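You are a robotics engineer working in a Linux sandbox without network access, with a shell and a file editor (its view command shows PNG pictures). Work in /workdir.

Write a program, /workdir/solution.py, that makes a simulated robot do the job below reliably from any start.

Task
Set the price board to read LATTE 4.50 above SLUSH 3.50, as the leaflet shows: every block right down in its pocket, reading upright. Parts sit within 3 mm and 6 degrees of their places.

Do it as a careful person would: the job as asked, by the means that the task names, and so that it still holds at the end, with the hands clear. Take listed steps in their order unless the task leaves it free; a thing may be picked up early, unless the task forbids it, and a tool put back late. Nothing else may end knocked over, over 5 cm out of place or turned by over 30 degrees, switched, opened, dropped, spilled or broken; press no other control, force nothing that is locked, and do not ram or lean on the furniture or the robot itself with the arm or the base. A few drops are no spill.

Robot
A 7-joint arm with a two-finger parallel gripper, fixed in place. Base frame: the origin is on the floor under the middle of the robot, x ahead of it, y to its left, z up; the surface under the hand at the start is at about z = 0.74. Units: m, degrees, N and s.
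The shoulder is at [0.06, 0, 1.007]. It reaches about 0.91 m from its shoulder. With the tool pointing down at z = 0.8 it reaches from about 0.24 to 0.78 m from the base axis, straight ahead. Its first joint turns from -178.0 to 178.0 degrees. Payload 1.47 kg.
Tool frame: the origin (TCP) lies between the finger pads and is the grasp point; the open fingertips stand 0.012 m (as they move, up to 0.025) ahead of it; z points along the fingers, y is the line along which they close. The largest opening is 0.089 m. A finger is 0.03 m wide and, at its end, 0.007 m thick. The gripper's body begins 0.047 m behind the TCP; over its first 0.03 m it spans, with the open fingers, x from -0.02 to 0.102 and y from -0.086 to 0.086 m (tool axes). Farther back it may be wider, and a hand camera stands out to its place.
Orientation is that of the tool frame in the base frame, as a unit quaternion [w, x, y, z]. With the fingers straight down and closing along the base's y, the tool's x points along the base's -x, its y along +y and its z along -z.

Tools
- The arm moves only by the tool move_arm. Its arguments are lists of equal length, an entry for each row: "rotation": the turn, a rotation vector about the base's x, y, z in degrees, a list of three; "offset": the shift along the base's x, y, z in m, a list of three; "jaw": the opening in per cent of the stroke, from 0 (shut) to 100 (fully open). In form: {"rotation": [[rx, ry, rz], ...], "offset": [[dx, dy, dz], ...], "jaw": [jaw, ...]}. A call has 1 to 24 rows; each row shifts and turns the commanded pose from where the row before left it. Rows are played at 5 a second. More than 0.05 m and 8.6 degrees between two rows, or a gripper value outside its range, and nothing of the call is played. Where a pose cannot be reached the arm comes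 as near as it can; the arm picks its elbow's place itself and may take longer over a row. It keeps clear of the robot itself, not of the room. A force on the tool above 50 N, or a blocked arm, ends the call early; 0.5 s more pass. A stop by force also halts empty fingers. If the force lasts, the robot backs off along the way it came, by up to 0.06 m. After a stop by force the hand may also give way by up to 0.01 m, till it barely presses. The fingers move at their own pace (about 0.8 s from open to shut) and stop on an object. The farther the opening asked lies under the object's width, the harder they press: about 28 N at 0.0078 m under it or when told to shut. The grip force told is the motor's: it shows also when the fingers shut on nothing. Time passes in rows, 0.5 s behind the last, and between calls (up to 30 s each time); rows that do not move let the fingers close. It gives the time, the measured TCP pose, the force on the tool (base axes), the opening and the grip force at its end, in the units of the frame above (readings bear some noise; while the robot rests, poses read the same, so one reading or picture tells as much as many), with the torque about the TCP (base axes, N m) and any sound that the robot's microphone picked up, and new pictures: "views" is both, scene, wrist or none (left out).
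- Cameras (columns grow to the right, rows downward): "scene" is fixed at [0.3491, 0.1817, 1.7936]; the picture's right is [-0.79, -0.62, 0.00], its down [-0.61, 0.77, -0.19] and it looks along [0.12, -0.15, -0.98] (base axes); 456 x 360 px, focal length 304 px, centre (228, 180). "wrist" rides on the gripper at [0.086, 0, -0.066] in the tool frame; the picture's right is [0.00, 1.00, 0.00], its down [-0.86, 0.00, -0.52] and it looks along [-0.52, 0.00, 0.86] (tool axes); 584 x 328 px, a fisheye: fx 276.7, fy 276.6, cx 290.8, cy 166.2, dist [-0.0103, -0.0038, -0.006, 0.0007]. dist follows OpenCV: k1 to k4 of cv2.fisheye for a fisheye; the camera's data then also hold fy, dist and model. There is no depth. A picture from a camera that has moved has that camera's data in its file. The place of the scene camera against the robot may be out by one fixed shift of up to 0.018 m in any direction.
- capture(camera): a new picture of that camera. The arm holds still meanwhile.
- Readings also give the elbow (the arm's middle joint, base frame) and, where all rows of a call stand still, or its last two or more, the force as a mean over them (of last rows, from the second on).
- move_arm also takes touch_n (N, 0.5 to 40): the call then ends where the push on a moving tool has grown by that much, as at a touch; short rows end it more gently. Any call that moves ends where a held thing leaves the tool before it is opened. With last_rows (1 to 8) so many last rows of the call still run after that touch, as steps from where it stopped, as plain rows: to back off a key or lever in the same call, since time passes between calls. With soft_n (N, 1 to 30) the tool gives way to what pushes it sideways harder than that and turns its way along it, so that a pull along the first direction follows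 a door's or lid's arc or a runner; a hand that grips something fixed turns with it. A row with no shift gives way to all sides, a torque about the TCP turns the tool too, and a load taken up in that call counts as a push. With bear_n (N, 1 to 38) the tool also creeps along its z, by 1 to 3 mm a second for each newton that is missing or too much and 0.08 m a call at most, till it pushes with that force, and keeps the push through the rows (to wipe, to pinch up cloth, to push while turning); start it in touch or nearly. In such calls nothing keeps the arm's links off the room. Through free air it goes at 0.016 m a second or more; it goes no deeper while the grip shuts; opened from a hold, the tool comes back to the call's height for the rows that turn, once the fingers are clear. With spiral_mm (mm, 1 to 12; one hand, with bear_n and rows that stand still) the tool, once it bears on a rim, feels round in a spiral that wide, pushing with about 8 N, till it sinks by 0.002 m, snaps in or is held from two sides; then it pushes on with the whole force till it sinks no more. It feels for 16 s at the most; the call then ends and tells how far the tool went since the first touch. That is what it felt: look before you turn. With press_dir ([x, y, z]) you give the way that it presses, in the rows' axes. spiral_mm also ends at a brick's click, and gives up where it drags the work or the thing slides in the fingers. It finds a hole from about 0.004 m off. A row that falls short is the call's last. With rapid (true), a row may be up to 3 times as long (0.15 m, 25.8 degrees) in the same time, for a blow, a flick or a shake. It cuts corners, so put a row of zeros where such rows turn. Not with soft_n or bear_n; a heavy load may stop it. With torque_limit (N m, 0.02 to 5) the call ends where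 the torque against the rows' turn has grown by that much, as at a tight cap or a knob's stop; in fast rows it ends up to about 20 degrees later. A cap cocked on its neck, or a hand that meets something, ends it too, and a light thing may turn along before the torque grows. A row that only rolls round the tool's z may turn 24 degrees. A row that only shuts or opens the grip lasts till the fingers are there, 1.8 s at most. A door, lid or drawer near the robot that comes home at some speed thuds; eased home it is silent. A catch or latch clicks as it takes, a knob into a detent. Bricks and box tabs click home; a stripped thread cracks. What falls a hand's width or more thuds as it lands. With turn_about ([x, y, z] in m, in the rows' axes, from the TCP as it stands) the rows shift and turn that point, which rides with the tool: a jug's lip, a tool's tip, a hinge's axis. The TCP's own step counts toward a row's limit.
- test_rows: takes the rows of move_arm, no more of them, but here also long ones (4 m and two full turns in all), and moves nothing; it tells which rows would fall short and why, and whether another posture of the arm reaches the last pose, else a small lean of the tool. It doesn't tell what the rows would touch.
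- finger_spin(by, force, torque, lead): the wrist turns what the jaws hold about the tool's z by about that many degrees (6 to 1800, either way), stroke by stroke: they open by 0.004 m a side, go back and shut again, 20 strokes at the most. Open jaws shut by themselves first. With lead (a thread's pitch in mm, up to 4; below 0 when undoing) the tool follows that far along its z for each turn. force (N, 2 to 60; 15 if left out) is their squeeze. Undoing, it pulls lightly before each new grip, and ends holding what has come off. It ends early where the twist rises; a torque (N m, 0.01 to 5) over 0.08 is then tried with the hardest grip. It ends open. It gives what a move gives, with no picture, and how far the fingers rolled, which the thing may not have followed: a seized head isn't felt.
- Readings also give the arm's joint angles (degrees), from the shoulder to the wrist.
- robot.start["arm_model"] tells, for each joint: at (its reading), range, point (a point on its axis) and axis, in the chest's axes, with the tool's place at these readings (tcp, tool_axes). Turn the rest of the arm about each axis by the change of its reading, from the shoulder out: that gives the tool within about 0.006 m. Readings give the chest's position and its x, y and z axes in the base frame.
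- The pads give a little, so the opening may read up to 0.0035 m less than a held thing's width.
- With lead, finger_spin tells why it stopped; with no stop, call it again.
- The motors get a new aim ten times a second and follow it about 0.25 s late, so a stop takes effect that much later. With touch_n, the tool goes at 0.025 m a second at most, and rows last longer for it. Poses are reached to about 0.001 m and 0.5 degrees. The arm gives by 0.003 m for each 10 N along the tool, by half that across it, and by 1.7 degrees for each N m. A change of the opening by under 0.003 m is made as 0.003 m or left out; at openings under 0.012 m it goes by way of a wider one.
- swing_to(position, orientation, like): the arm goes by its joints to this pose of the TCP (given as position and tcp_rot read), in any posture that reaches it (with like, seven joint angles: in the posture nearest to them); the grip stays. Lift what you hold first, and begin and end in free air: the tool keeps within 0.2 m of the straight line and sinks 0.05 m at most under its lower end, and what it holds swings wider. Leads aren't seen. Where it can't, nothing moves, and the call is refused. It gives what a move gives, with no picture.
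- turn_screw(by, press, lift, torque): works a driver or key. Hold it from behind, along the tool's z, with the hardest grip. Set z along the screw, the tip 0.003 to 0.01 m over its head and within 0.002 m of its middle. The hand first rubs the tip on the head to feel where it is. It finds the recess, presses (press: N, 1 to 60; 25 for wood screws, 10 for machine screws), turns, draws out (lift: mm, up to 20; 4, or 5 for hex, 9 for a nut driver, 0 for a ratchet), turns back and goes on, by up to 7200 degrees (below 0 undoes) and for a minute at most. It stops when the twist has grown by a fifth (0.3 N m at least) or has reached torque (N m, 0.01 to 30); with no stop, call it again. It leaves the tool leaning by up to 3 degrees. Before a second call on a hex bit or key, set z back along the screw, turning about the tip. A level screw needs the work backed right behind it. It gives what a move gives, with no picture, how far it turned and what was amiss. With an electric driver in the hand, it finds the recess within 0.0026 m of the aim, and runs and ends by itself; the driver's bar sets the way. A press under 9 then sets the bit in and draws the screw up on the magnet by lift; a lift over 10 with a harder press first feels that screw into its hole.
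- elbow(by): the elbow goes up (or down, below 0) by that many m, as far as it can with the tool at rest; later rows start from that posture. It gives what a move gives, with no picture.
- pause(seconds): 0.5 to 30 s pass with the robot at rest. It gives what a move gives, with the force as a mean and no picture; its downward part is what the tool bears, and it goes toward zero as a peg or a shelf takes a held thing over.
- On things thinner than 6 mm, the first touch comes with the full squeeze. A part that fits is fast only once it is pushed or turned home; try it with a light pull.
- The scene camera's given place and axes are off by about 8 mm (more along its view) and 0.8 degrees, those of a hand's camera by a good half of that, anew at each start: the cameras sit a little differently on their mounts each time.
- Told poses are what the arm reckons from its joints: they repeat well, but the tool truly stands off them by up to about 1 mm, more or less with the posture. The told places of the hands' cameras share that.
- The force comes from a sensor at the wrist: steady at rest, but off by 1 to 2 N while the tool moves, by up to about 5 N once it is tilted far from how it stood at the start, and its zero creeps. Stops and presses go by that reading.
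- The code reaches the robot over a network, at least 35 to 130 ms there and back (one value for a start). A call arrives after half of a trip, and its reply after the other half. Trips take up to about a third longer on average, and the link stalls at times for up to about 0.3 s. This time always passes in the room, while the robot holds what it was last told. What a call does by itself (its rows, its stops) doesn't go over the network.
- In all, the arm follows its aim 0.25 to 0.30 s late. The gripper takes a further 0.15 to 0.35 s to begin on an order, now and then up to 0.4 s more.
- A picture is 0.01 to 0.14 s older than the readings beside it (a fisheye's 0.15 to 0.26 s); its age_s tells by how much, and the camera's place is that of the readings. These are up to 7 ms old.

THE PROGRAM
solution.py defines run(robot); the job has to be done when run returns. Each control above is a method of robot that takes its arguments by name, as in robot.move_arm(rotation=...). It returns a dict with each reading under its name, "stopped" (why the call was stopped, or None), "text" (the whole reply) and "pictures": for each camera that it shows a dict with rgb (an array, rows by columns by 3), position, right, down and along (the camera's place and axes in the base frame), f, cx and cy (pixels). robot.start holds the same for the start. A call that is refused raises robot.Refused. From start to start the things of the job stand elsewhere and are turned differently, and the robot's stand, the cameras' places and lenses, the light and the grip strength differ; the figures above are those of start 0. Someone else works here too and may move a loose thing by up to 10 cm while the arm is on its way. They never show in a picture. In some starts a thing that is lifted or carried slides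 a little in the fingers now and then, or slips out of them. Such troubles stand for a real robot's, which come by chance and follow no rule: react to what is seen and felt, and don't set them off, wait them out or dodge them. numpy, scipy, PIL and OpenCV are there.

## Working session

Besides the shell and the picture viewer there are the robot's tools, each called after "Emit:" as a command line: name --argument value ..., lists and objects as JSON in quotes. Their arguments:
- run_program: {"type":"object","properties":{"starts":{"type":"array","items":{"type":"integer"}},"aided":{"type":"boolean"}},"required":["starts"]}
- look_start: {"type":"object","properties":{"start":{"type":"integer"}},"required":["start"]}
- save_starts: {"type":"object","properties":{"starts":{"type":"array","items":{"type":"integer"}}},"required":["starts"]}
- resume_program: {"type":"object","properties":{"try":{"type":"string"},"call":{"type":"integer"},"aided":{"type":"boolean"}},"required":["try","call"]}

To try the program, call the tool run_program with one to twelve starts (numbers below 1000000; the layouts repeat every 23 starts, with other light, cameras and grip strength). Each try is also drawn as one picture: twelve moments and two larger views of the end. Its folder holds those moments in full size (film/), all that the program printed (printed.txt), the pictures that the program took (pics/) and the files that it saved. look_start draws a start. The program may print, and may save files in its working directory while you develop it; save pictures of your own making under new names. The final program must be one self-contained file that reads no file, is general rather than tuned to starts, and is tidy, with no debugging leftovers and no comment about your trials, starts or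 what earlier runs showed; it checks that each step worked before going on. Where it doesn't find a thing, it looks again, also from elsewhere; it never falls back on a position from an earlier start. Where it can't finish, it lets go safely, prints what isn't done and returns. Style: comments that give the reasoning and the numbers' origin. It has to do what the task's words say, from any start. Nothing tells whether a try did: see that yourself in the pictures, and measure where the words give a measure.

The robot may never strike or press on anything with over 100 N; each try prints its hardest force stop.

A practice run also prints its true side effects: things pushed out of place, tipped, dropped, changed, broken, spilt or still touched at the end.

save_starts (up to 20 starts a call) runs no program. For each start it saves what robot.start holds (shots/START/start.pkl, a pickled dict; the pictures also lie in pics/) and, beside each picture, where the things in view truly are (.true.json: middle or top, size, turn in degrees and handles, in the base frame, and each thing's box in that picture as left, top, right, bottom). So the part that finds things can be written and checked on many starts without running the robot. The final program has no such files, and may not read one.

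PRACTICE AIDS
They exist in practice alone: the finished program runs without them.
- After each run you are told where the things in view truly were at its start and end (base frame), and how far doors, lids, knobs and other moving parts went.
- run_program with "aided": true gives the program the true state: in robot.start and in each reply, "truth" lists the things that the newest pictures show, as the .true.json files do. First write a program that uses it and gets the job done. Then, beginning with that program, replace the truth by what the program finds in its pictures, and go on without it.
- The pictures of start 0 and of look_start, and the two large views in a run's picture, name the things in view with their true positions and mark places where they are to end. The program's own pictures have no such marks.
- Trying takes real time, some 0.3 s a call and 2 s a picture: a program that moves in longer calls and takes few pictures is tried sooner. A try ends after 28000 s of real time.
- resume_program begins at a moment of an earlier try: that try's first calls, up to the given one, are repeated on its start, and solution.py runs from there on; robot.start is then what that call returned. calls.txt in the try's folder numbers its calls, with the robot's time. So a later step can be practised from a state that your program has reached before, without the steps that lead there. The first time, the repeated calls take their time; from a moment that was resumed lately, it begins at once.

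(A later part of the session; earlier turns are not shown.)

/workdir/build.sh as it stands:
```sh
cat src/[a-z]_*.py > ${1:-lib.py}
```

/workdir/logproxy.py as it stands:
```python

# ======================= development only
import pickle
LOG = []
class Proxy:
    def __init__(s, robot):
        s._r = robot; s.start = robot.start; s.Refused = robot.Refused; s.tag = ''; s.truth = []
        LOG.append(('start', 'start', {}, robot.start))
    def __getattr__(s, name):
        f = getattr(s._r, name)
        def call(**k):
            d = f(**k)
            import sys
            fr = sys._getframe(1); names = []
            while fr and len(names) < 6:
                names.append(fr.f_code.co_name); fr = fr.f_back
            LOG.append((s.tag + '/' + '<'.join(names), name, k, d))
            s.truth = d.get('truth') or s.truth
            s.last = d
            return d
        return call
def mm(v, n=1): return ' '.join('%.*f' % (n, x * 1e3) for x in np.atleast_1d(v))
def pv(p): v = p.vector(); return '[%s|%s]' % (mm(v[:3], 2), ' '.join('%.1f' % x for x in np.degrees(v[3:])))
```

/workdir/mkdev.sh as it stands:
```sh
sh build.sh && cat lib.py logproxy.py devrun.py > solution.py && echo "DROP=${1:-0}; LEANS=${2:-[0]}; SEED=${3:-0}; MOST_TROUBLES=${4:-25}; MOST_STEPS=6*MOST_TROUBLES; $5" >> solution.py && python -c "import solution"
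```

```bash
cd /workdir && cat src/i_plan.py && sed -n 1,250p src/j_job.py
```

```text
# --------------------------------------------------------------------------- planning
OVERLAP = 9.5 * MM              # of pad and block; the fingertips end 1.5 mm over the board
HOVER = 0.045                   # over a grasp: clear of seated blocks, and all in the picture
ROLLING_LEAN = -30              # the camera just clears the table, as does the wrist 90 degrees on
LEAST_ROOM, GOOD_ROOM = 1.5 * MM, 5 * MM


@dataclass(frozen=True)
class Grasp:
    """How the fingers take a block."""
    quarter: int = 0            # quarter turns from the block's x to the hand's heading
    lean: float = 0             # gives reach, and lifts the camera clear of the leaflet
    shift: float = 0            # along the pads, away from a neighbour
    skew: float = 0             # off the block's axes; mostly the closing fingers turn it straight
    gap: float = 7 * MM         # between each open pad and the block
    overlap: float = OVERLAP    # less of it where the block lies between seated ones
    block: Block = None

    @property
    def size(self):
        return self.block.size[1 - self.quarter % 2]

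    @property
    def span(self):
        """The block's width between the pads, as it lies."""
        skew, other = np.radians(abs(self.skew)), self.block.size[self.quarter % 2]
        return self.size * np.cos(skew) + other * np.sin(skew)

    @property
    def opening(self):
        return round(self.span + 2 * self.gap, 3)

    @property
    def sets(self):
        """Only upright fingers on the block's head and foot have room between its neighbours."""
        return (self.block.flat and self.quarter % 2 == 0 and self.lean == self.skew == 0
                and abs(self.shift) < 5 * MM and self.overlap == OVERLAP)

    @property
    def rolls(self):
        return self.lean == ROLLING_LEAN

    @property
    def effort(self):
        return (max(self.lean, 0) / 10 + abs(self.shift) / (3 * MM) + abs(self.skew) / 2
                + (self.gap < 6 * MM) + 4 * (self.overlap < OVERLAP))

    @property
    def tool(self):
        if self.rolls:
            # A fingertip's corners stand 13 mm ahead of and 7.5 mm over and under its middle;
            # they keep 3 mm off both the face that the block lies on and the one it will.
            tip_middle = [16 * MM - self.block.size[0] / 2, 0, max(10.5 * MM - self.block.size[2], -18 * MM)]
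        else:
            # A leaning pad goes deeper, with its corner.
            corner = -self.overlap - min(self.lean, 20) / 20 * 5 * MM
            tip_middle = [self.shift + min(self.lean, 30) / 30 * 7 * MM, 0,
                          corner + FINGER_WIDTH / 2 * np.sin(np.radians(self.lean))]
        hand = hand_pose([0, 0, 0], 0, self.lean)
        hand = hand.shifted(tip_middle - hand([0, 0, tip_length(self.size)]))
        return self.block.pose @ Pose.level([0, 0, 0], 90 * self.quarter + self.skew) @ hand

    @property
    def hover(self):
        """Drawn back as far as it leans, so that the block shows in front of the fingers."""
        tool = self.tool
        return tool.shifted(HOVER * (UP - tool.R[:, 2] * [1, 1, 0]))

    def in_hand(self, width):
        """The block in the tool's frame; the width tells whether the fingers have turned it straight."""
        grasp = replace(self, skew=0) if width < (self.size + self.span) / 2 else self
        held = replace(self.block, pose=grasp.tool.inverse() @ self.block.pose)
        return held.rolled() if self.rolls else held


GRASPS = sorted([Grasp(lean=ROLLING_LEAN)] + [Grasp(*choice) for choice in product(
    range(4), (0, 10, 20, 30, 40, 50), np.array([0, 4, -4, 8, -8, 14, -14]) * MM, (0, 12, -12, 24, -24),
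    (7 * MM, 3.5 * MM), (OVERLAP, 5 * MM))], key=lambda grasp: grasp.effort)


def grasp_room(scene, grasp):
    """The open hand's clearance on its way to the block; below 0 if it can't get there."""
    tool, hover = grasp.tool, grasp.hover
    if not (can_reach(tool) and can_reach(hover)):
        return -np.inf
    # The table and the board are well known, and the fingertips are meant to come close to them.
    poses = path([hover, tool.shifted(2 * MM * UP)], 0.008)
    return scene.room(poses, hand_points(grasp.opening), but=grasp.block)


def best_grasp(scene, block, limit=np.inf):
    """The grasp that costs least and that cost; None if there is none under limit.

    Besides its effort, a grasp costs for a stop on the table that it makes necessary, for want
    of room, for each time that much the same grasp has failed, and a little for the wrist's twist.
    """
    best = None
    for grasp in GRASPS:
        if grasp.effort >= limit:
            break
        grasp = replace(grasp, block=block)
        cost = grasp.effort + (0 if grasp.sets or grasp.rolls else 10)
        if cost >= limit or (grasp.rolls and block.char != UNREAD):
            continue
        room = grasp_room(scene, grasp)
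        if room > LEAST_ROOM:
            cost += max(0, GOOD_ROOM - room) / MM + abs(twist(grasp.tool)) / 1000
            cost += 6 * sum(is_near(grasp.tool, tool, 0.015, 25) for tool in scene.failed)
            if cost < limit:
                best, limit = grasp, cost
    return best, limit


def route(scene, start, end, points):
    """Stops on a free way to end: straight, else higher or nearer the robot than the leaflet."""
    def drawn_in(tool, rise):
        return Pose(tool.R, polar(min(radius(tool.p), 0.52), bearing(tool.p), tool.p[2] + rise))

    up = 0.03 * UP
    routes = [[end], [start.shifted(up), end.shifted(up), end],
              [drawn_in(start, 0.01), end], [drawn_in(end, 0.01), end],
              [start.shifted(up), drawn_in(start, 0.05), drawn_in(end, 0.05), end.shifted(up), end]]
    wanted = min(8 * MM, scene.room([start, end], points) - 1 * MM)
    for stops in routes:
        poses = path([start, *stops], 0.015)
        if min(map(reach_to_spare, poses)) > 0 and scene.room(poses, points) > wanted:
            return stops
    raise Trouble("there is no free way")


def spare_place(scene, held, tool, width, taken):
    """The held block at the nearest free place on the table from which it can be set or rolled."""
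    # Rolling is easiest on the wrist when it goes across the arm's direction.
    yaws = (90, -90) if held.char == UNREAD else np.array([0, -45, 45]) - held.pose.inverse().yaw
    # These keep 0.1 m and more inside the edges of the table.
    places = [Pose.level(polar(distance, angle, scene.table + held.size[2]), angle + yaw)
              for yaw, distance, angle in product(yaws, np.arange(0.36, 0.65, 0.04), range(-40, 45, 4))]

    def way(place):
        there = place @ held.pose.inverse()
        return np.linalg.norm(there.p - tool.p) + abs(twist(there) - twist(tool)) * MM

    for place in sorted(places, key=way):
        there, block = place @ held.pose.inverse(), replace(held, pose=place, flat=held.char != UNREAD)
        if (can_reach(there) and all(np.linalg.norm(place.p - p) > 0.08 for p in taken)
                and scene.clearance(replace(block, size=(*block.size[:2], 0)).points()) > 0.015
                and scene.room([there.shifted(3 * MM * UP)], hand_points(round(width + 0.012, 3))) > GOOD_ROOM
                and best_grasp(scene, block, limit=0.6)[0]):
            return block
    raise Trouble("there is no free place for the block")


# ---------------------------------------------------------------------------- the job
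SETTING_FORCE = 18              # N; at about 20 N the block slides in the fingers
PRESSING_FORCE = 36             # N; the task gives up to 35 N for a push fit
HOME = 1.5 * MM                 # half the task's tolerance; a block in the mouth stands 5 mm higher
MOST_STEPS, MOST_TROUBLES = 150, 25
# Where to aim a block, try by try, in the board's frame. The mouth has 1 mm of play each way.
NUDGES = np.array([(0, 0), (0, 0), (0.7, 0), (-0.7, 0), (0, 0.7), (0, -0.7)]) * MM


class Job:
    def __init__(self, robot):
        self.arm, self.scene = Arm(robot), Scene()
        self.is_ready = False

    def hand(self):
        """Points on all that moves with the tool."""
        points = hand_points(round(max(self.arm.width, self.arm.opening), 3))
        return np.vstack([points, self.arm.held.points()]) if self.arm.held else points

    def is_free(self, tool, room=GOOD_ROOM):
        return can_reach(tool) and self.scene.room([tool], self.hand()) > room

    def move(self, target):
        self.arm.go(*route(self.scene, self.arm.tool, target, self.hand()))

    def rise(self, by):
        if by > 0:
            self.arm.go(self.arm.tool.shifted(by * UP))

    def stand_clear(self):
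        """Over all that can lie on the table or the board; only there do the fingers open wide."""
        arm = self.arm
        with suppress(Trouble):                          # a wound arm may fall short
            self.rise(self.scene.table + 0.11 - arm.tool.p[2])
        if not arm.held:
            arm.opening = STROKE
        if arm.is_wound:
            arm.unwind()

    def look_from(self, tool):
        self.move(tool)
        return self.arm.look()

    def over_board(self, along=0.0, height=0.15):
        """A pose from which the camera looks straight down on the board."""
        return hand_pose(self.scene.board([along, -0.03, height]), self.scene.board.yaw + 90, 20)

    def track_board(self, view, hiding=()):
        scene = self.scene
        level = Pose.level([*scene.board.p[:2], scene.table + BOARD[2]], scene.board.yaw)
        board = track_board(view, level, freedom(3 * MM, 1 * MM, 0.15, 1), scene.filled, [*hiding, *scene.loose])
        if board is None:
            raise Trouble("the board isn't where it was")
        scene.board = board

    # ---------------------------------------------------------------- getting to know it
    def survey_poses(self, aside):
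        """Two arcs, whose pictures together cover all that the arm can reach."""
        arcs = ((0.42, 25, (45, 5, -35)), (0.58, 42, (-30, 5, 40)))
        return [hand_pose(polar(distance, angle + aside, self.scene.table + 0.23), angle + aside, lean)
                for distance, lean, bearings in arcs for angle in bearings]

    def survey(self):
        """Finds the board and the leaflet roughly; if it doesn't, it looks on from other places."""
        scene, views = self.scene, []
        for aside in (0, 15, -15):
            for tool in self.survey_poses(aside):
                self.arm.go(tool)
                views.append(self.arm.look())
            board = search_board(views, scene.table)
            leaflet = board and search_leaflet(views, board, scene.table)
            if leaflet:
                break
        if board is None:
            raise Trouble("the board isn't in sight")
        scene.board, scene.leaflet = board, leaflet or scene.leaflet
        return views

    def feel_board(self):
        """Takes the heights from a touch with shut fingers between the two "$"."""
        arm, scene = self.arm, self.scene
        arm.opening = 0.0
        self.move(hand_pose(scene.board(DOLLARS.mean(0)) + (tip_length(0) + 0.025) * UP, 0))
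        touched = arm.feel(arm.tool.shifted(-0.039 * UP))
        rise = arm.tool.p[2] - tip_length(0) - scene.board.p[2]
        self.rise(0.04)
        arm.opening = STROKE
        if not touched or abs(rise) > 0.012:
            raise Trouble("the board wasn't felt where it was seen")
        scene.board, scene.table = scene.board.shifted(rise * UP), scene.table + rise

    def calibrate_camera(self):
        """From five views of the board that differ in heading and lean, with some in reserve."""
        scene, views, boards = self.scene, [], []
        for heading, lean, height in ((0, 0, 0.1), (80, 0, 0.12), (0, 30, 0.12), (-80, 25, 0.09), (-80, 0, 0.12),
                                      (-40, 10, 0.1), (40, 20, 0.12), (70, 20, 0.09)):
            tool = hand_pose(scene.board.p + [-0.02, 0, height], heading, lean)
            if len(views) < 5 and self.is_free(tool):
                view = self.look_from(tool)
                board = track_board(view, scene.board, freedom(6 * MM, 5 * MM, 0.6, 1))
                if board:
                    views.append(view)
                    boards.append(board)
        if len(views) < 4:
            raise Trouble("the board can't be made out from close by")
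        mount, board, misfits = calibrate(views, boards, scene.table + BOARD[2])
        if misfits.max() > 6:                            # in standard errors of the arm
            raise Trouble("the views of the board don't agree")
        self.arm.mount, scene.board = mount, board

    def get_ready(self):
        arm, scene = self.arm, self.scene
        arm.unwind()
        views = self.survey()
        self.feel_board()
        self.calibrate_camera()
        for view in views:
            view.camera = view.told @ arm.mount
            scene.update_blocks(view, view.camera.p, 0.36)
        scene.leaflet = search_leaflet(views, scene.board, scene.table) or scene.leaflet
        self.is_ready = True
        if scene.is_any_missing():
            self.take_stock()

    # ------------------------------------------------------------- finding what is lost
    def study(self, point):
        """Looks from all sides at what lies at that point, and takes it in if it is a block."""
        self.stand_clear()
        views, side = [], np.copysign(1, twist(self.arm.tool))
        for aside in side * np.array([135, 45, -45, -135]):
            # 75 mm ahead of the fingers, a thing is in the middle of the picture. To see one that
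            # lies far off, the hand has to lean, point more outwards and stay farther back.
            tools = [hand_pose(point, bearing(point) + share * aside, lean) @ Pose.level([0, 0, -back])
                     for share, lean, back in ((1, 0, 0.075), (1, 20, 0.075), (1, 40, 0.075), (0.5, 50, 0.12))]
            tool = next((tool for tool in tools if self.is_free(tool, 0.01)), None)
            if tool:
                views.append(self.look_from(tool))
        block = self.scene.identify(views, point) if len(views) > 1 else None
        if block:
            self.scene.loose.append(block)
        elif views:                                      # for one that lies face up, one picture does
            self.scene.update_blocks(views[-1], point, 0.06)
        return block

    def search(self, view, studied):
        """Takes in the blocks that a picture shows, and studies other wood at points not yet studied."""
        scene = self.scene
        scene.update_blocks(view, view.camera.p, 0.36)
        while scene.is_any_missing():
            points = [point for point in scene.strays(view)
                      if all(np.linalg.norm(point - other) > 0.025 for other in studied)]
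            if not points:
                return
            studied.append(points[0])
            block = self.study(points[0])
            if block:
                self.press_if_placed(block)

    def press_if_placed(self, block):
        """A block may have fallen into the mouth of its own pocket, or have been left there."""
        scene = self.scene
        for index in set(range(len(TEXT))) - scene.filled:
            mouth = pocket_pose(scene.board, index, STANDS_PROUD + 3 * MM)
            ways = both_ways(block.char, block.pose)[:2 if block.char in SAME_UPSIDE_DOWN else 1]
            if TEXT[index] == block.char and any(is_near(mouth, pose, 5 * MM, 8) for _, pose in ways):
                scene.forget(block)
                self.arm.opening = Grasp(block=block).opening
                self.move(Grasp(block=scene.seated(index)).hover)
                if not self.see_home(index):
                    scene.loose.append(block)

    def take_stock(self):
        """Finds the board again, and looks from one place after another till no block is missing."""
        scene, lost_at, studied = self.scene, self.arm.tool.p, []
        self.stand_clear()
        view = self.look_from(self.over_board())
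        try:
            self.track_board(view)
        except Trouble:
            self.survey()
            view = self.look_from(self.over_board())
            self.track_board(view)
        self.search(view, studied)
        here = hand_pose(polar(min(radius(lost_at), 0.6), bearing(lost_at), scene.table + 0.15), bearing(lost_at),
                         20 if radius(lost_at) < 0.7 else 50)
        for tool in [here, *self.survey_poses(0), *self.survey_poses(15)]:
            if scene.is_any_missing() and self.is_free(tool):
                self.search(self.look_from(tool), studied)
        # If one is still missing, a block that no pocket wants has been misread.
        for block in scene.loose:
            if scene.is_any_missing() and block.flat and not scene.lacking()[block.char]:
                scene.forget(block)
                self.study(block.pose.p)

    # -------------------------------------------------------------------- taking a block
    def choose(self):
        """The easiest grasp of any block; a fallen one goes first, since it may be in the way."""
        scene = self.scene
        for blocks in ([block for block in scene.loose if not block.flat],
                       [block for block in scene.loose if block.flat and scene.free_pockets(block.char)]):
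            choice, limit = None, np.inf
            for block in blocks:
                grasp, limit = best_grasp(scene, block, limit)
                choice = grasp or choice
            if choice:
                return choice
        raise Trouble("no block is in sight and reach")

    def look_at(self, grasp):
        """The block, as it shows from over the grasp."""
        scene, block = self.scene, grasp.block
        self.arm.opening = grasp.opening
        view = self.look_from(grasp.hover)
        scene.forget(block)
        scene.update_blocks(view, block.pose.p, 0.15)
        for other in scene.loose:
            if other.flat and np.linalg.norm(other.pose.p - block.pose.p) < 0.015:
                return other
        # One that isn't flat, or is in glare or deep shade, is known again by its outline.
        if view.sample(scene.unknown_wood(view), block.points()).mean() <= 0:
            self.search(view, [])
            raise Trouble(f"the block {block.char} doesn't lie as it did")
        scene.loose.append(block)
        return block

    def look_round(self, grasp):
        """H and 0 are so nearly the same upside down that a shadow can deceive in one picture."""
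        if not (grasp.sets and grasp.block.char in SAME_UPSIDE_DOWN):
            return []
        self.arm.opening = grasp.opening
        hovers = sorted((Grasp(quarter, block=grasp.block).hover for quarter in range(4)), key=twist)
        return [self.look_from(tool) for tool in hovers if self.is_free(tool, 0.01)]

    def approach(self, grasp):
        """Plans the grasp anew from a close look, and goes over it. None if the block has to wait."""
        arm, scene = self.arm, self.scene
        views = self.look_round(grasp)
        for _ in range(2):
            block = self.look_at(grasp)
            block.pose = way_up(views, block)
            grasp, _ = best_grasp(scene, block)
            if grasp is None or (block.flat and not scene.free_pockets(block.char)):
                return None
            if is_near(arm.tool, grasp.hover, 0.025, 17):
                break
        if not is_near(arm.tool, grasp.hover, 4 * MM, 3) or arm.opening != grasp.opening:
            arm.opening = grasp.opening
            self.move(grasp.hover)
        return grasp
```

```bash
cd /workdir && sed -n 250,490p src/j_job.py; cat devrun.py
```

```text
        return grasp

    def take(self, grasp):
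        arm, block = self.arm, grasp.block
        self.scene.forget(block)
        if arm.feel(grasp.tool):
            raise Trouble("the fingers met something")
        unloaded = arm.force[2]
        arm.grip(grasp.size - SQUEEZE)
        if not grasp.size - 3.5 * MM < arm.width < grasp.span + 3.5 * MM:        # the pads give by that much
            arm.grip(grasp.opening)
            raise Trouble(f"the fingers didn't get the block {block.char}")
        arm.held = grasp.in_hand(arm.width)
        if not block.flat:
            self.work_loose(unloaded)
        self.rise(HOVER)

    def work_loose(self, unloaded):
        """A block askew in a pocket can stick so fast that it lifts the board; twisting frees it.

        A block weighs 0.1 N and the board 6 N.
        """
        arm, start = self.arm, self.arm.tool
        for swing in (0, 7, -7, 10, -10, 0):
            arm.play(path([arm.tool, Pose(turn("z", swing) @ start.R, start.p + 7 * MM * UP)]), still=3)
            if arm.force[2] > unloaded - 2.0:
                return
        arm.feel(start)
        arm.release()
        raise Trouble("the block is stuck in the board")

    def put_aside(self):
        """Sets the held block down on the table, to be taken again by a better grasp."""
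        arm, scene, taken = self.arm, self.scene, []
        for _ in range(4):
            block = spare_place(scene, arm.held, arm.tool, arm.width, taken)
            tool = block.pose @ arm.held.pose.inverse()
            view = self.look_from(tool.shifted(HOVER * UP))
            # Something may have been moved there: the table has to show all round the place.
            around = block.pose(grid(*[np.linspace(-0.025, 0.025, 11)] * 2, [-block.size[2]]))
            hidden = view.covered([replace(arm.held, pose=arm.tool @ arm.held.pose).corners(6 * MM)])
            if (view.sample(view.warmth(), around)[view.shows(around, view.clear & ~hidden)] > 0.25).sum() < 6:
                break
            taken.append(block.pose.p)
        else:
            raise Trouble("there is no bare place for the block")
        if not arm.feel(tool.shifted(4 * MM * UP), tool.shifted(-0.012 * UP)):
            raise Trouble("the table wasn't felt")
        arm.release()
        self.rise(HOVER)
        if block.flat:
            scene.loose.append(replace(block, distance=np.inf))
        elif not self.study(block.pose.p):
            raise Trouble("the block isn't where it was put")

    # ------------------------------------------------------------------- setting a block
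    def sight(self, resting):
        """Measures the board and the held block, which may have slid, in one picture.

        A picture leaves the block's distance open by 1 to 2 mm. Resting on the board,
        its height is known, and with that its place to about 0.3 mm.
        """
        view, held = self.arm.look(), self.arm.held
        last = view.tool @ held.pose
        self.track_board(view, [replace(held, pose=last)])
        if resting:
            last = last.shifted((self.scene.board.p[2] + BLOCK[2] - last.p[2]) * UP)
        way = last.R[:, 0] if resting else last.R[:, 2]
        guess = max((last.shifted(slide * MM * way) for slide in range(-8, 9)),
                    key=lambda pose: likeness(view, held.char, pose))
        fit = fit_block(view, held.char, guess, freedom(1 * MM, (0.05 if resting else 0.7) * MM, 1, 0.5),
                        (5, 3, 2, 2), aloft=True)
        if fit.share < 0.6:
            held.char = UNREAD
            raise Trouble("the block can't be made out in the fingers")
        held.pose = view.tool.inverse() @ fit.pose
        # It has to stand out past the fingertips by more than the mouth is deep.
        if held.pose(-BLOCK[2] * UP)[2] < tip_length(BLOCK[1]) + 3 * MM:
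            raise Trouble(f"the block {held.char} has slid up in the fingers")

    def set_block(self):
        arm, scene = self.arm, self.scene
        index = scene.free_pockets(arm.held.char)[0]

        def over_pocket(gap, aside=(0, 0)):
            block = pocket_pose(scene.board, index, BLOCK[2] + gap) @ Pose.level([*aside, 0])
            return block @ arm.held.pose.inverse()

        def gap():
            return (arm.tool.p - over_pocket(0).p)[2]

        # The block is first rested on the board's top, to measure it: on the margin, where it
        # can't tip into the pocket, or else on the strip between the rows.
        outwards = np.array([0, np.sign(POCKETS[index, 1])])
        rest = 0.024 * outwards if self.is_free(over_pocket(0.025, 0.024 * outwards)) else -8 * MM * outwards
        self.move(over_pocket(0.025, rest))
        self.sight(resting=False)
        for nudge in NUDGES:
            if not arm.feel(over_pocket(5 * MM, rest), over_pocket(-6 * MM, rest)) or gap() > 5 * MM:
                raise Trouble("the block didn't come to rest on the board")
            self.sight(resting=True)
            # It crosses 1 cm high, so as not to catch the rim if it slides down in the fingers.
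            arm.go(over_pocket(0.01, rest), over_pocket(0.01, nudge), over_pocket(3 * MM, nudge), within=0.35 * MM)
            arm.feel(over_pocket(2 * MM, nudge), over_pocket(-6 * MM, nudge))
            if gap() < -0.6 * MM:                        # the mouth is 1.4 mm deep
                break
            arm.go(over_pocket(0.01, nudge), over_pocket(0.01, rest))
        else:
            raise Trouble("the block doesn't find its pocket")
        arm.push(SETTING_FORCE)
        arm.release()
        self.rise(HOVER)
        if not (self.see_home(index) or self.study(pocket_pose(scene.board, index).p)):
            raise Trouble(f"the block {TEXT[index]} isn't at its pocket")

    def off_seat(self, view, index):
        """The pose of the block at a pocket against the one it is to have; None if it isn't there."""
        seat = pocket_pose(self.scene.board, index)
        block = read_block(view, [(TEXT[index], seat.shifted(2 * MM * UP))], freedom(2 * MM, 4 * MM, 3, 2))
        return block and seat.inverse() @ block.pose

    def see_home(self, index):
        """Presses the block under the hand, if it stands in that pocket, and tells whether it is home.

        Even one that looks home is pressed: the pads leave it up to 2 degrees aslant.
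        """
        scene = self.scene
        for presses in range(3):
            view = self.arm.look()
            self.track_board(view, [replace(scene.seated(index), pose=pocket_pose(scene.board, index, 0.014))])
            off = self.off_seat(view, index)
            if off is None or np.linalg.norm(off.p[:2]) > 2.5 * MM or off.tilt > 6:
                return False
            if presses > 0 and off.p[2] < HOME:
                scene.filled.add(index)
                return True
            if presses < 2:
                self.press(index)
        return False

    def press(self, index):
        arm, tips = self.arm, 0.012                      # a smaller opening goes by way of a wider one
        opening, hover = arm.opening, arm.tool
        arm.opening = tips
        top = pocket_pose(self.scene.board, index, BLOCK[2]).p
        arm.go(hand_pose(top + (tip_length(tips) + 4 * MM) * UP, arm.tool.yaw))
        if arm.feel(arm.tool.shifted(-0.013 * UP)):
            arm.push(PRESSING_FORCE)
        arm.opening = opening
        arm.go(hover)

    # ------------------------------------------------------------------------ the whole
    def step(self):
        if self.arm.is_wound:
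            self.stand_clear()
        grasp = self.choose()
        try:
            grasp = self.approach(grasp)
            if grasp is None:
                return
            self.take(grasp)
        except Trouble:
            self.scene.failed.append(grasp.tool)
            raise
        if grasp.sets:
            self.set_block()
        else:
            self.put_aside()

    def inspect(self):
        """A last look at each half of the board."""
        self.stand_clear()
        for side in (-1, 1):
            view = self.look_from(self.over_board(side * BOARD[0] / 4, 0.09))
            self.track_board(view)
            for index in np.flatnonzero(np.sign(POCKETS[:, 0] + 0.02) == side):
                off = self.off_seat(view, index)
                if off is None or not is_near(off, Pose.level([0, 0, 0]), 3.5 * MM, 6):
                    self.scene.filled.discard(index)
        if self.scene.lacking():
            raise Trouble("not all blocks are home")

    def recover(self):
        self.stand_clear()
        if self.arm.held:
            self.put_aside()
        if self.is_ready:
            self.take_stock()

    def work(self):
        """Tells whether the board was seen to be complete."""
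        troubles, is_troubled = 0, False
        for _ in range(MOST_STEPS):
            try:
                if is_troubled:
                    self.recover()
                    is_troubled = False
                elif not self.is_ready:
                    self.get_ready()
                elif self.scene.lacking():
                    self.step()
                else:
                    self.inspect()
                    return True
            except Trouble as trouble:
                print(f"Looking again: {trouble}.")
                troubles, is_troubled = troubles + 1, True
                if troubles == MOST_TROUBLES:
                    break
        return False

    def withdraw(self):
        """Sets down what is still in the fingers, on whatever is under it, and stands clear."""
        arm = self.arm
        with suppress(Trouble):
            if arm.held:
                arm.feel(arm.tool.shifted((self.scene.table - arm.tool.p[2]) * UP))
                arm.release()
        with suppress(Trouble):
            self.stand_clear()
            arm.unwind()


def run(robot):
    job = Job(robot)
    is_done = job.work()
    job.withdraw()
    if is_done:
        print("Done: the board reads LATTE 4.50 above SLUSH 3.50.")
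    else:
        lacking = [f"{char} in row {index // len(COLUMNS) + 1}"
                   for index, char in enumerate(TEXT) if index not in job.scene.filled]
        print("Not done:", ", ".join(lacking) or "the last look at the board")
def mm(v, n=1): return ' '.join('%.*f' % (n, x * 1e3) for x in np.atleast_1d(v))
def pv(p): v = p.vector(); return '[%s|%s]' % (mm(v[:3], 2), ' '.join('%.1f' % x for x in np.degrees(v[3:])))
EV = []; FLIPS = 0; FROM = 0
_calibrate = calibrate
def calibrate(*a):
    r = _calibrate(*a); print('misfit %.1f' % r[2].max(), end=' '); return r
class DevJob(Job):
    def ev(self, kind, **k):
        EV.append(dict(kind=kind, call=len(LOG) - 1, board=self.scene.board.vector(), filled=sorted(self.scene.filled), mount=self.arm.mount.vector(), table=self.scene.table, **k))
    def snap(self):
        s = self.scene
        return dict(loose=[(b.char, b.pose.vector(), b.size, b.distance, b.flat) for b in s.loose], leaflet=s.leaflet and s.leaflet.vector())
    def get_ready(self):
        self.rng = np.random.default_rng(SEED + int(abs(self.arm.tool.p).sum() * 1e4))
        super().get_ready(); s = self.scene; self.ev('ready', **self.snap())
        print('ready', len(LOG), len(s.loose), 'MISSING' if s.is_any_missing() else '', s.leaflet and mm(s.leaflet.p[:2], 0), end=' ')
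    def take(self, g):
        self.ev('take', char=g.block.char, pose=g.block.pose.vector(), flat=g.block.flat)
        print('|%d %s' % (len(LOG), g.block.char) + ('' if g.sets else ' roll' if g.rolls else ' q%d l%d s%d k%d o%d' % (g.quarter, g.lean, g.shift * 1e3, g.skew, g.overlap * 1e3)), end=' ')
        super().take(g)
    def sight(self, resting):
        h0 = self.arm.held.pose; super().sight(resting); h = self.arm.held
        self.ev('sight', char=h.char, held=h.pose.vector(), h0=h0.vector(), resting=resting)
        d = (h0.inverse() @ h.pose).vector()
        if abs(d[:3]).max() > 3.5 * MM or abs(d[3:]).max() > .07: print('SLID', pv(h0.inverse() @ h.pose), end=' ')
        if resting: print('.', end='')
    def press(self, index):
        if EV[-2]['kind'] == 'seat': print('PP', end='')
        super().press(index)
    def see_home(self, index):
        ok = super().see_home(index)
        self.ev('home' if ok else 'nothome', index=index); print('' if ok else 'NOTHOME', end=' ')
        return ok
    def off_seat(self, view, index):
        off = super().off_seat(view, index); self.ev('seat', index=index, off=off and off.vector()); return off
    def study(self, point):
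        c = len(LOG); sn = self.snap(); b = super().study(point)
        self.ev('study', first=c, point=point, block=b and (b.char, b.pose.vector(), b.size, b.flat), **sn)
        T = [x for x in self.arm.robot.truth if 'block' in x['name']]
        mid = b.pose([0, 0, -b.size[2] / 2]) if b else point
        x = min(T, key=lambda x: np.linalg.norm(x['centre'] - mid), default=None)
        print('study%d(%s' % (c, b and '%s h%d t%d z%.0f' % (b.char, b.size[2] * 1e3, b.pose.tilt, mid[2] * 1e3)), x and 'true t%d err %s)' % (x['tilt'], mm(mid - x['centre'], 0)), end=' ')
        return b
    def work_loose(self, u):
        c = len(LOG)
        try: super().work_loose(u)
        finally:
            if len(LOG) > c + 1: print('WIGGLE', len(LOG) - c, end=' ')
    flips = 0
    def choose(self):
        g = super().choose(); s = self.scene
        if g.sets and self.flips < FLIPS and len(s.filled) >= 5 + 3 * self.flips:
            self.flips += 1; print('FLIP', end=' ')
            self.take(self.approach(g)); self.arm.held.char = UNREAD; self.put_aside(); b = s.loose[-1]
            for n in range(1 + self.flips % 2):
                opts = [Grasp(lean=ROLLING_LEAN, block=replace(b, char=UNREAD, pose=b.pose @ Pose.level([0, 0, 0], 0 if n == 0 else a))) for a in (0, 180)]
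                if n: opts = [o for o in opts if abs(wrap(o.tool.yaw - yaw)) < 60]
                r = opts[0]; yaw = r.tool.yaw; s.forget(b)
                self.arm.opening = r.opening; self.move(r.hover); self.take(r); self.put_aside(); b = s.loose[-1]; yaw = self.last_place
            s.forget(b); raise Trouble('FLIPPED')
        return g
    def study_yaw(self): return self.arm.tool.yaw
    def rise(self, by):
        if by == HOVER: self.last_place = self.arm.tool.yaw
        super().rise(by)
    def set_block(self):
        r, arm, s = self.rng, self.arm, self.scene
        if r.random() < DROP and len(s.filled) >= FROM:
            spot = s.board([r.uniform(-.2, .2), r.uniform(-.1, .1), 0]); spot[2] = s.table + 0.068
            lean = r.choice(LEANS); h = bearing(spot) + r.uniform(-1, 1) * (120 if lean < 30 else 40)
            t = hand_pose(spot + (lean > 0) * 0.01 * UP, h, lean); way = turn('z', r.uniform(0, 360))[:, 0] * r.choice([0.0, .015, .03])
            if self.is_free(t.shifted(-2 * way)) and self.is_free(t.shifted(2 * way)):
                self.move(t.shifted(-2 * way)); arm.held = None; arm.opening = 0.06
                arm.play([t.shifted(k * way) for k in (-1, 0, 1, 2)], still=2)
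                raise Trouble('DROP l%d' % lean)
        super().set_block()
_Job = Job; Job = DevJob; _run = run
def run(robot):
    try: _run(Proxy(robot))
    finally:
        pickle.dump(LOG, open('log.pkl', 'wb')); pickle.dump(EV, open('ev.pkl', 'wb'))
```

```bash
cd /workdir && sh mkdev.sh && tail -1 solution.py
```

```text
DROP=0; LEANS=[0]; SEED=0; MOST_TROUBLES=25; MOST_STEPS=6*MOST_TROUBLES; 
```

Emit:
run_program --starts '[1041]' --aided true

```text
start 1041: the program ran to its end; ended at 873 s after 486 calls; force stops 0; side effects: none; picture: runs/031_start1041/film.png
truly, at the start (base frame, m): price board middle [0.556, 0.203, 0.751], turned 89.0 degrees; letter block middle [0.697, 0.425, 0.749], turned -103.0 degrees; letter block middle [0.418, 0.027, 0.749], turned -73.0 degrees; letter block middle [0.729, -0.067, 0.749], turned -172.0 degrees; letter block middle [0.714, -0.149, 0.749], turned -86.0 degrees; letter block middle [0.637, 0.449, 0.749], turned -70.0 degrees; number block middle [0.575, -0.101, 0.749], turned -71.0 degrees; number block middle [0.677, 0.251, 0.749], turned -160.0 degrees; number block middle [0.747, 0.518, 0.749], turned 168.0 degrees; letter block middle [0.585, -0.041, 0.749], turned -153.0 degrees; letter block middle [0.621, 0.557, 0.749], turned -107.0 degrees; letter block middle [0.682, 0.042, 0.749], turned 26.0 degrees; letter block middle [0.428, 0.448, 0.749], turned -45.0 degrees; letter block middle [0.644, -0.091, 0.749], turned 171.0 degrees; number block middle [0.688, 0.351, 0.749], turned -71.0 degrees; number block middle [0.547, 0.477, 0.749], turned -66.0 degrees
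truly, at the end (base frame, m): price board middle [0.551, 0.202, 0.751], turned 89.0 degrees; letter block middle [0.575, 0.078, 0.764], turned 89.0 degrees; letter block middle [0.507, 0.08, 0.764], turned 89.0 degrees; letter block middle [0.508, 0.121, 0.764], turned 89.0 degrees; letter block middle [0.509, 0.162, 0.764], turned 89.0 degrees; letter block middle [0.51, 0.203, 0.764], turned 89.0 degrees; number block middle [0.511, 0.274, 0.764], turned 89.0 degrees; number block middle [0.58, 0.325, 0.764], turned 88.0 degrees; number block middle [0.581, 0.366, 0.764], turned 89.0 degrees; letter block middle [0.574, 0.037, 0.764], turned 89.0 degrees; letter block middle [0.506, 0.039, 0.764], turned 89.0 degrees; letter block middle [0.576, 0.119, 0.764], turned 89.0 degrees; letter block middle [0.577, 0.16, 0.764], turned 89.0 degrees; letter block middle [0.577, 0.201, 0.764], turned 89.0 degrees; number block middle [0.579, 0.272, 0.764], turned 89.0 degrees; number block middle [0.512, 0.327, 0.764], turned 89.0 degrees
misfit 1.7 ready 28 16  744 204 |36 H . |58 T . |80 S . |102 4 . |122 5 . |145 T . |168 A . |188 S . |217 0 . |239 U q3 l0 s0 k0 o9 |249 U . |271 5 q3 l0 s0 k0 o9 |281 5 . |303 E q1 l10 s0 k0 o9 |313 E . |333 3 q1 l10 s0 k0 o9 |346 3 . |370 L q2 l20 s0 k0 o9 |380 L . |404 L q2 l20 s0 k0 o9 |414 L . |437 0 q3 l50 s0 k-12 o9 |459 0 . Done: the board reads LATTE 4.50 above SLUSH 3.50.
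```

```bash
cd /workdir && sh mkdev.sh 0.25 "[0,40]" 1 60 "FLIPS=1" && tail -1 solution.py
```

```text
DROP=0.25; LEANS=[0,40]; SEED=1; MOST_TROUBLES=60; MOST_STEPS=6*MOST_TROUBLES; FLIPS=1
```

Emit:
run_program --starts '[1041,3,20]' --aided true

```text
start 1041: the program ran to its end; ended at 1847 s after 938 calls; force stops 0; side effects: none; picture: runs/032_start1041/film.png
truly, at the start (base frame, m): price board middle [0.556, 0.203, 0.751], turned 89.0 degrees; letter block middle [0.697, 0.425, 0.749], turned -103.0 degrees; letter block middle [0.418, 0.027, 0.749], turned -73.0 degrees; letter block middle [0.729, -0.067, 0.749], turned -172.0 degrees; letter block middle [0.714, -0.149, 0.749], turned -86.0 degrees; letter block middle [0.637, 0.449, 0.749], turned -70.0 degrees; number block middle [0.575, -0.101, 0.749], turned -71.0 degrees; number block middle [0.677, 0.251, 0.749], turned -160.0 degrees; number block middle [0.747, 0.518, 0.749], turned 168.0 degrees; letter block middle [0.585, -0.041, 0.749], turned -153.0 degrees; letter block middle [0.621, 0.557, 0.749], turned -107.0 degrees; letter block middle [0.682, 0.042, 0.749], turned 26.0 degrees; letter block middle [0.428, 0.448, 0.749], turned -45.0 degrees; letter block middle [0.644, -0.091, 0.749], turned 171.0 degrees; number block middle [0.688, 0.351, 0.749], turned -71.0 degrees; number block middle [0.547, 0.477, 0.749], turned -66.0 degrees
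truly, at the end (base frame, m): price board middle [0.552, 0.202, 0.751], turned 88.0 degrees; letter block middle [0.506, 0.039, 0.764], turned 89.0 degrees; letter block middle [0.507, 0.08, 0.764], turned 89.0 degrees; letter block middle [0.509, 0.162, 0.764], turned 88.0 degrees; letter block middle [0.508, 0.121, 0.764], turned 89.0 degrees; letter block middle [0.51, 0.203, 0.764], turned 88.0 degrees; number block middle [0.512, 0.274, 0.764], turned 88.0 degrees; number block middle [0.582, 0.325, 0.764], turned 89.0 degrees; number block middle [0.583, 0.366, 0.764], turned 88.0 degrees; letter block middle [0.574, 0.037, 0.764], turned 88.0 degrees; letter block middle [0.575, 0.078, 0.764], turned 88.0 degrees; letter block middle [0.576, 0.119, 0.764], turned 88.0 degrees; letter block middle [0.577, 0.16, 0.764], turned 88.0 degrees; letter block middle [0.578, 0.201, 0.764], turned 88.0 degrees; number block middle [0.58, 0.272, 0.764], turned 88.0 degrees; number block middle [0.514, 0.327, 0.764], turned 89.0 degrees
misfit 1.9 ready 28 16  744 208 |36 H . Looking again: there is no free way.
|62 S . |82 4 . |105 5 Looking again: DROP l40.
study116(? h28 t9 z776 true t90 err 0 0 0) |127 ? q2 l0 s0 k0 o9 study136(? h28 t0 z754 true t90 err 1 -1 0) |147 ? q1 l0 s0 k0 o9 study156(? h28 t0 z754 true t90 err 2 -0 0) |167 ? roll study176(? h18 t0 z749 true t180 err 1 1 0) |187 ? q2 l0 s0 k0 o9 study196(? h18 t0 z749 true t180 err 1 0 0) |208 ? roll study217(? h38 t0 z759 true t90 err 2 0 0) |228 ? roll study237(? h18 t0 z749 true t180 err 1 0 0) |249 ? roll study258(? h38 t0 z759 true t90 err 0 1 0) |270 ? roll study279(5 h18 t0 z749 true t0 err 0 1 0) |290 5 . |312 T . FLIP |335 A study343(A h18 t0 z749 true t0 err 1 0 0) |354 ? roll study362(? h28 t0 z754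 true t90 err 0 0 0) |373 ? roll study382(? h18 t0 z749 true t180 err 1 -0 0) Looking again: FLIPPED.
study394(? h18 t0 z749 true t180 err 1 0 0) |404 ? q2 l0 s0 k0 o9 study413(? h18 t0 z749 true t180 err 0 0 0) |424 ? roll study433(? h38 t0 z759 true t90 err 0 0 0) |445 ? roll study454(A h18 t0 z749 true t0 err 1 -0 0) |465 A . |487 S . |514 0 . Looking again: there is no free way.
|540 U q3 l0 s0 k0 o9 |550 U . |571 T q1 l0 s0 k0 o9 |581 T Looking again: DROP l40.
|595 5 q3 l0 s0 k0 o9 |605 5 . |627 3 q1 l10 s0 k0 o9 |642 3 . |663 E q1 l10 s0 k0 o9 |676 E Looking again: DROP l40.
study687(? h28 t0 z754 true t90 err 1 1 0) |697 ? q2 l0 s0 k0 o9 study706(? h28 t0 z754 true t90 err 1 0 0) |717 ? roll study726(E h18 t0 z749 true t0 err 0 0 0) |738 E . |761 T q3 l0 s-4 k0 o9 |771 T Looking again: DROP l40.
study782(T h18 t19 z782 true t21 err 0 1 1) |793 T q1 l10 s0 k0 o9 |804 T . |826 L q2 l20 s0 k0 o9 |836 L . |859 L q2 l20 s0 k0 o9 |869 L . |892 0 q2 l50 s0 k24 o9 |911 0 . Done: the board reads LATTE 4.50 above SLUSH 3.50.

start 3: the program ran to its end; ended at 1181 s after 638 calls; force stops 0; side effects: none; picture: runs/032_start3/film.png
truly, at the start (base frame, m): price board middle [0.585, 0.105, 0.751], turned -95.0 degrees; letter block middle [0.751, 0.297, 0.749], turned -126.0 degrees; letter block middle [0.464, -0.171, 0.749], turned -75.0 degrees; letter block middle [0.772, -0.151, 0.749], turned 160.0 degrees; letter block middle [0.621, -0.217, 0.749], turned -95.0 degrees; letter block middle [0.638, 0.356, 0.749], turned -95.0 degrees; number block middle [0.611, -0.136, 0.749], turned -79.0 degrees; number block middle [0.744, 0.112, 0.749], turned -176.0 degrees; number block middle [0.815, 0.313, 0.749], turned 146.0 degrees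; letter block middle [0.537, -0.183, 0.749], turned -176.0 degrees; letter block middle [0.608, 0.427, 0.749], turned -80.0 degrees; letter block middle [0.722, -0.064, 0.749], turned -6.0 degrees; letter block middle [0.455, 0.376, 0.749], turned 87.0 degrees; letter block middle [0.685, -0.214, 0.749], turned -170.0 degrees; number block middle [0.732, 0.203, 0.749], turned 42.0 degrees; number block middle [0.437, 0.263, 0.749], turned -91.0 degrees
truly, at the end (base frame, m): price board middle [0.58, 0.104, 0.751], turned -96.0 degrees; letter block middle [0.567, 0.23, 0.764], turned -96.0 degrees; letter block middle [0.635, 0.223, 0.764], turned -96.0 degrees; letter block middle [0.626, 0.141, 0.764], turned -96.0 degrees; letter block middle [0.63, 0.182, 0.764], turned -96.0 degrees; letter block middle [0.623, 0.101, 0.764], turned -96.0 degrees; number block middle [0.615, 0.03, 0.764], turned -96.0 degrees; number block middle [0.61, -0.023, 0.764], turned -95.0 degrees; number block middle [0.539, -0.057, 0.764], turned -96.0 degrees; letter block middle [0.571, 0.27, 0.764], turned -96.0 degrees; letter block middle [0.638, 0.264, 0.764], turned -96.0 degrees; letter block middle [0.563, 0.189, 0.764], turned -96.0 degrees; letter block middle [0.559, 0.148, 0.764], turned -96.0 degrees; letter block middle [0.555, 0.107, 0.764], turned -96.0 degrees; number block middle [0.548, 0.036, 0.764], turned -95.0 degrees; number block middle [0.543, -0.016, 0.764], turned -96.0 degrees
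misfit 1.2 ready 28 16  832 48 Looking again: the block U doesn't lie as it did.
|35 5 . |55 U Looking again: DROP l40.
study63(? h38 t1 z775 true t90 err 0 -0 1) |73 ? roll study82(U h18 t0 z749 true t0 err 0 -1 0) |93 U Looking again: DROP l40.
study103(U h18 t14 z769 true t15 err -1 -1 1) |113 U q1 l0 s0 k0 o9 |124 S . |146 3 . |174 H . |196 S . FLIP |219 U study227(U h18 t0 z749 true t0 err -1 0 0) |238 ? roll study246(? h28 t0 z754 true t90 err 0 0 0) |257 ? roll study266(? h18 t0 z749 true t180 err -0 -0 0) Looking again: FLIPPED.
study281(? h18 t0 z749 true t180 err -0 -0 0) |291 ? q2 l0 s0 k0 o9 study300(? h18 t0 z749 true t180 err -0 -0 0) |312 ? roll study321(? h38 t0 z759 true t90 err -0 -0 0) |333 ? roll study342(U h18 t0 z749 true t0 err -0 -0 0) |353 U . |383 0 . |403 A . |425 E . |447 5 . |468 L . |490 4 . |510 T . |530 L q2 l10 s0 k0 o9 |540 L . |560 T q2 l10 s0 k0 o9 |570 T . |592 0 q3 l50 s-8 k0 o9 |614 0 . Done: the board reads LATTE 4.50 above SLUSH 3.50.

start 20: the program ran to its end; ended at 1140 s after 614 calls; force stops 0; side effects: none; picture: runs/032_start20/film.png
truly, at the start (base frame, m): price board middle [0.518, 0.203, 0.751], turned -93.0 degrees; letter block middle [0.754, 0.429, 0.749], turned -115.0 degrees; letter block middle [0.468, -0.074, 0.749], turned -72.0 degrees; letter block middle [0.724, -0.086, 0.749], turned 180.0 degrees; letter block middle [0.46, -0.128, 0.749], turned -76.0 degrees; letter block middle [0.58, 0.436, 0.749], turned -73.0 degrees; number block middle [0.58, -0.089, 0.749], turned -63.0 degrees; number block middle [0.716, 0.273, 0.749], turned 153.0 degrees; number block middle [0.687, 0.545, 0.749], turned 174.0 degrees; letter block middle [0.592, -0.168, 0.749], turned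 177.0 degrees; letter block middle [0.59, 0.536, 0.749], turned -108.0 degrees; letter block middle [0.687, 0.061, 0.749], turned -26.0 degrees; letter block middle [0.386, 0.484, 0.749], turned 176.0 degrees; letter block middle [0.656, -0.066, 0.749], turned -147.0 degrees; number block middle [0.672, 0.366, 0.749], turned -154.0 degrees; number block middle [0.476, 0.448, 0.749], turned -90.0 degrees
truly, at the end (base frame, m): price board middle [0.515, 0.202, 0.751], turned -93.0 degrees; letter block middle [0.495, 0.327, 0.764], turned -93.0 degrees; letter block middle [0.563, 0.324, 0.764], turned -93.0 degrees; letter block middle [0.559, 0.242, 0.764], turned -93.0 degrees; letter block middle [0.561, 0.283, 0.764], turned -93.0 degrees; letter block middle [0.557, 0.201, 0.764], turned -93.0 degrees; number block middle [0.553, 0.13, 0.764], turned -92.0 degrees; number block middle [0.483, 0.08, 0.764], turned -93.0 degrees; number block middle [0.481, 0.039, 0.764], turned -93.0 degrees; letter block middle [0.496, 0.368, 0.764], turned -93.0 degrees; letter block middle [0.564, 0.365, 0.764], turned -93.0 degrees; letter block middle [0.493, 0.286, 0.764], turned -93.0 degrees; letter block middle [0.491, 0.245, 0.764], turned -93.0 degrees; letter block middle [0.489, 0.204, 0.764], turned -93.0 degrees; number block middle [0.485, 0.133, 0.764], turned -92.0 degrees; number block middle [0.551, 0.077, 0.764], turned -92.0 degrees
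misfit 1.5 ready 30 16  768 152 |32 3 Looking again: the fingers didn't get the block 3.
|41 3 . |66 S . |88 U . |117 H . |137 5 .. FLIP |166 4 study174(4 h18 t0 z749 true t0 err -0 -0 0) |185 ? roll study193(? h28 t0 z754 true t90 err 0 -1 0) |204 ? roll study213(? h18 t0 z749 true t180 err -0 1 0) Looking again: FLIPPED.
study228(? h18 t0 z749 true t180 err -0 1 0) |238 ? roll study247(? h38 t0 z759 true t90 err 1 1 0) |259 ? roll study268(4 h18 t0 z749 true t0 err 0 -0 0) |279 4 . |301 T . |323 S . |352 0 .. |381 A . |403 E . |425 5 Looking again: the block slipped out of the fingers.
study433(5 h18 t0 z772 true t0 err -0 -0 1) |443 5 q1 l0 s0 k0 o9 |454 5 . |476 L q2 l10 s0 k0 o9 |486 L . |507 T q3 l10 s0 k0 o9 |517 T . |537 0 q3 l50 s0 k0 o9 |559 0 . |580 L q1 l40 s0 k12 o9 |590 L . Done: the board reads LATTE 4.50 above SLUSH 3.50.
```

```bash
cd /workdir && cat cl.py && python cl.py 032_start1041 48 64 && python cl.py 032_start1041 526 542
```

```text
from data import *
L=rawlog(sys.argv[1]); a,b=int(sys.argv[2]),int(sys.argv[3]); J=len(sys.argv)>4
for i,(tag,name,k,d) in enumerate(L):
    if a<=i<=b and 'position' in d:
        t=tool_of(d); tg=[n for n in tag.strip('/').split('<') if n not in('call','play','move')]
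        tr=[x for x in (d.get('truth') or []) if 'block' in x['name'] and (x['tilt']>2 or abs(x['centre'][2]-.749)>.002 and abs(x['centre'][2]-.764)>.0015)] if 'wrist' in d.get('pictures',{}) else []
        if J and tg[0]=='look': continue
        print(i,'<'.join(tg[:3]),mm(t.p,0),np.round(angles(t)).astype(int),mm(d['width'],0),np.round(d['joint angles']).astype(int) if J else d['force'],(d['stopped'] or '')[8:45],' '.join('%s y%d t%d'%(mm(x['centre'],0),x['yaw'],x['tilt']) for x in tr))
48 grip<release<set_block 582 201 789 [-92  -1   0] 50 [-0.3, 0.2, 0.3]  
49 go<rise<rise 582 200 834 [-92  -1   0] 50 [0.0, 0.3, 0.1]  
50 look<see_home<see_home 582 200 834 [-92  -1   0] 50 [0.0, 0.3, 0.0]  
51 go<press<press 582 203 809 [-92   0   0] 12 [0.0, 0.2, 0.1]  
52 feel<press<press 583 203 799 [-92   0   0] 12 [0.0, 0.4, 0.5] in row 1: the force on the tool chang 
53 feel<push<press 583 202 798 [-92   0   0] 6 [0.2, 0.7, 0.6] in row 1: the force on the tool chang 
54 go<press<press 582 200 834 [-91  -1   0] 50 [-0.2, 0.6, 0.2]  
55 look<see_home<see_home 582 201 834 [-91  -1   0] 50 [-0.1, 0.6, 0.2]  
56 go<rise<rise 582 200 850 [-91  -1   0] 52 [-0.1, 0.6, 0.0]  
57 go<look_from<take_stock 585 201 892 [84 13  0] 88 [-0.1, 0.2, 0.4]  
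58 go<look_from<take_stock 585 200 913 [179  20   0] 88 [-0.1, -0.2, 0.2]  
59 look<look_from<take_stock 585 200 913 [179  20   0] 88 [-0.1, 0.0, 0.1]  
60 go<look_from<look_at 583 -41 817 [26  0  0] 52 [-0.1, 0.2, 0.3]  
61 look<look_from<look_at 583 -41 817 [26  0  0] 52 [-0.1, 0.5, 0.1]  
62 feel<take<take 584 -41 772 [26  0  0] 52 [-0.1, 0.4, 0.3]  
63 grip<take<take 584 -41 772 [26  0  0] 38 [-0.2, 0.4, 0.3]  
64 go<rise<rise 585 -41 817 [26  0  0] 38 [-0.3, 0.4, 0.2]  
526 grip<release<set_block 516 367 787 [88 -1  0] 50 [0.2, 1.0, 0.4]  
527 go<rise<rise 517 367 833 [88 -1  0] 50 [0.1, 1.1, 0.5]  
528 look<see_home<see_home 517 367 833 [88 -1  0] 50 [0.0, 1.2, 0.5]  
529 go<press<press 516 367 810 [88  0  0] 12 [-0.1, 1.2, 0.5]  
530 feel<press<press 516 368 799 [88  0  0] 12 [0.1, 0.8, 1.6] in row 1: the force on the tool chang 
531 feel<push<press 517 367 799 [88  0  0] 12 [-1.0, 0.4, 2.9] in row 1: the force on the tool chang 
532 go<press<press 516 367 833 [88 -1  0] 50 [-0.1, 1.2, 0.5]  
533 look<see_home<see_home 516 367 832 [88 -1  0] 50 [0.0, 1.4, 0.5]  
534 go<rise<rise 516 367 851 [88 -1  0] 53 [0.0, 1.2, 0.5]  
535 go<look_from<take_stock 584 200 911 [178  20   0] 89 [0.1, 0.9, 0.6]  
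536 look<look_from<take_stock 583 200 911 [178  20   0] 89 [0.1, 1.0, 0.4]  
537 go<look_from<look_at 656 86 845 [2 5 0] 42 [-0.2, 1.6, 0.4]  
538 go<look_from<look_at 682 42 819 [-64   0   0] 42 [0.1, 1.1, 0.4]  
539 look<look_from<look_at 682 42 819 [-64   0   0] 42 [0.0, 1.0, 0.7]  
540 feel<take<take 682 42 774 [-63   0   0] 42 [0.0, 1.0, 0.4]  
541 grip<take<take 683 42 774 [-64   0   0] 28 [0.4, 1.2, 0.8]  
542 go<rise<rise 682 42 819 [-63   0   0] 28 [0.1, 1.0, 0.2]  
```

```bash
cd /workdir && python cl.py 032_start20 28 42; cat logproxy.py; ls runs/032_start1041 | head
```

```text
28 go<look_from<take_stock 488 205 912 [-3 20  0] 89 [0.1, 0.2, 0.1]  
29 look<look_from<take_stock 488 205 912 [-3 20  0] 89 [0.0, 0.2, 0.2]  
30 go<look_from<look_at 672 366 818 [26  0  0] 52 [0.1, 0.2, 0.2]  
31 look<look_from<look_at 672 367 818 [26  0  0] 52 [0.1, 0.2, -0.2]  
32 feel<take<take 672 365 773 [26  0  0] 52 [0.3, 0.2, 0.2]  
33 grip<take<take 672 365 773 [26  0  0] 22 [0.1, 0.1, 0.4]  
34 grip<take<take 672 365 773 [26  0  0] 52 [0.0, 0.0, 0.3]  
35 go<rise<rise 672 366 850 [26  0  0] 52 [0.2, 0.3, 0.0]  
36 go<rise<rise 672 366 851 [26  0  0] 89 [0.1, 0.2, 0.0]  
37 go<look_from<take_stock 488 204 912 [-3 20  0] 89 [0.2, 0.2, 0.2]  
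38 look<look_from<take_stock 488 204 912 [-3 20  0] 89 [0.2, 0.1, 0.2]  
39 go<look_from<look_at 640 316 817 [26  0  0] 52 [0.3, 0.3, -0.1]  
40 look<look_from<look_at 640 316 817 [26  0  0] 52 [0.2, 0.2, 0.1]  
41 feel<take<take 640 314 772 [26  0  0] 52 [0.1, 0.2, 0.1]  
42 grip<take<take 640 314 773 [26  0  0] 38 [0.3, 0.2, 0.4]  

# ======================= development only
import pickle
LOG = []
class Proxy:
    def __init__(s, robot):
        s._r = robot; s.start = robot.start; s.Refused = robot.Refused; s.tag = ''; s.truth = []
        LOG.append(('start', 'start', {}, robot.start))
    def __getattr__(s, name):
        f = getattr(s._r, name)
        def call(**k):
            d = f(**k)
            import sys
            fr = sys._getframe(1); names = []
            while fr and len(names) < 6:
                names.append(fr.f_code.co_name); fr = fr.f_back
            LOG.append((s.tag + '/' + '<'.join(names), name, k, d))
            s.truth = d.get('truth') or s.truth
            s.last = d
            return d
        return call
def mm(v, n=1): return ' '.join('%.*f' % (n, x * 1e3) for x in np.atleast_1d(v))
def pv(p): v = p.vector(); return '[%s|%s]' % (mm(v[:3], 2), ' '.join('%.1f' % x for x in np.degrees(v[3:])))
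calls.txt
ev.pkl
film
film.png
log.pkl
pics
printed.txt
solution.py
```

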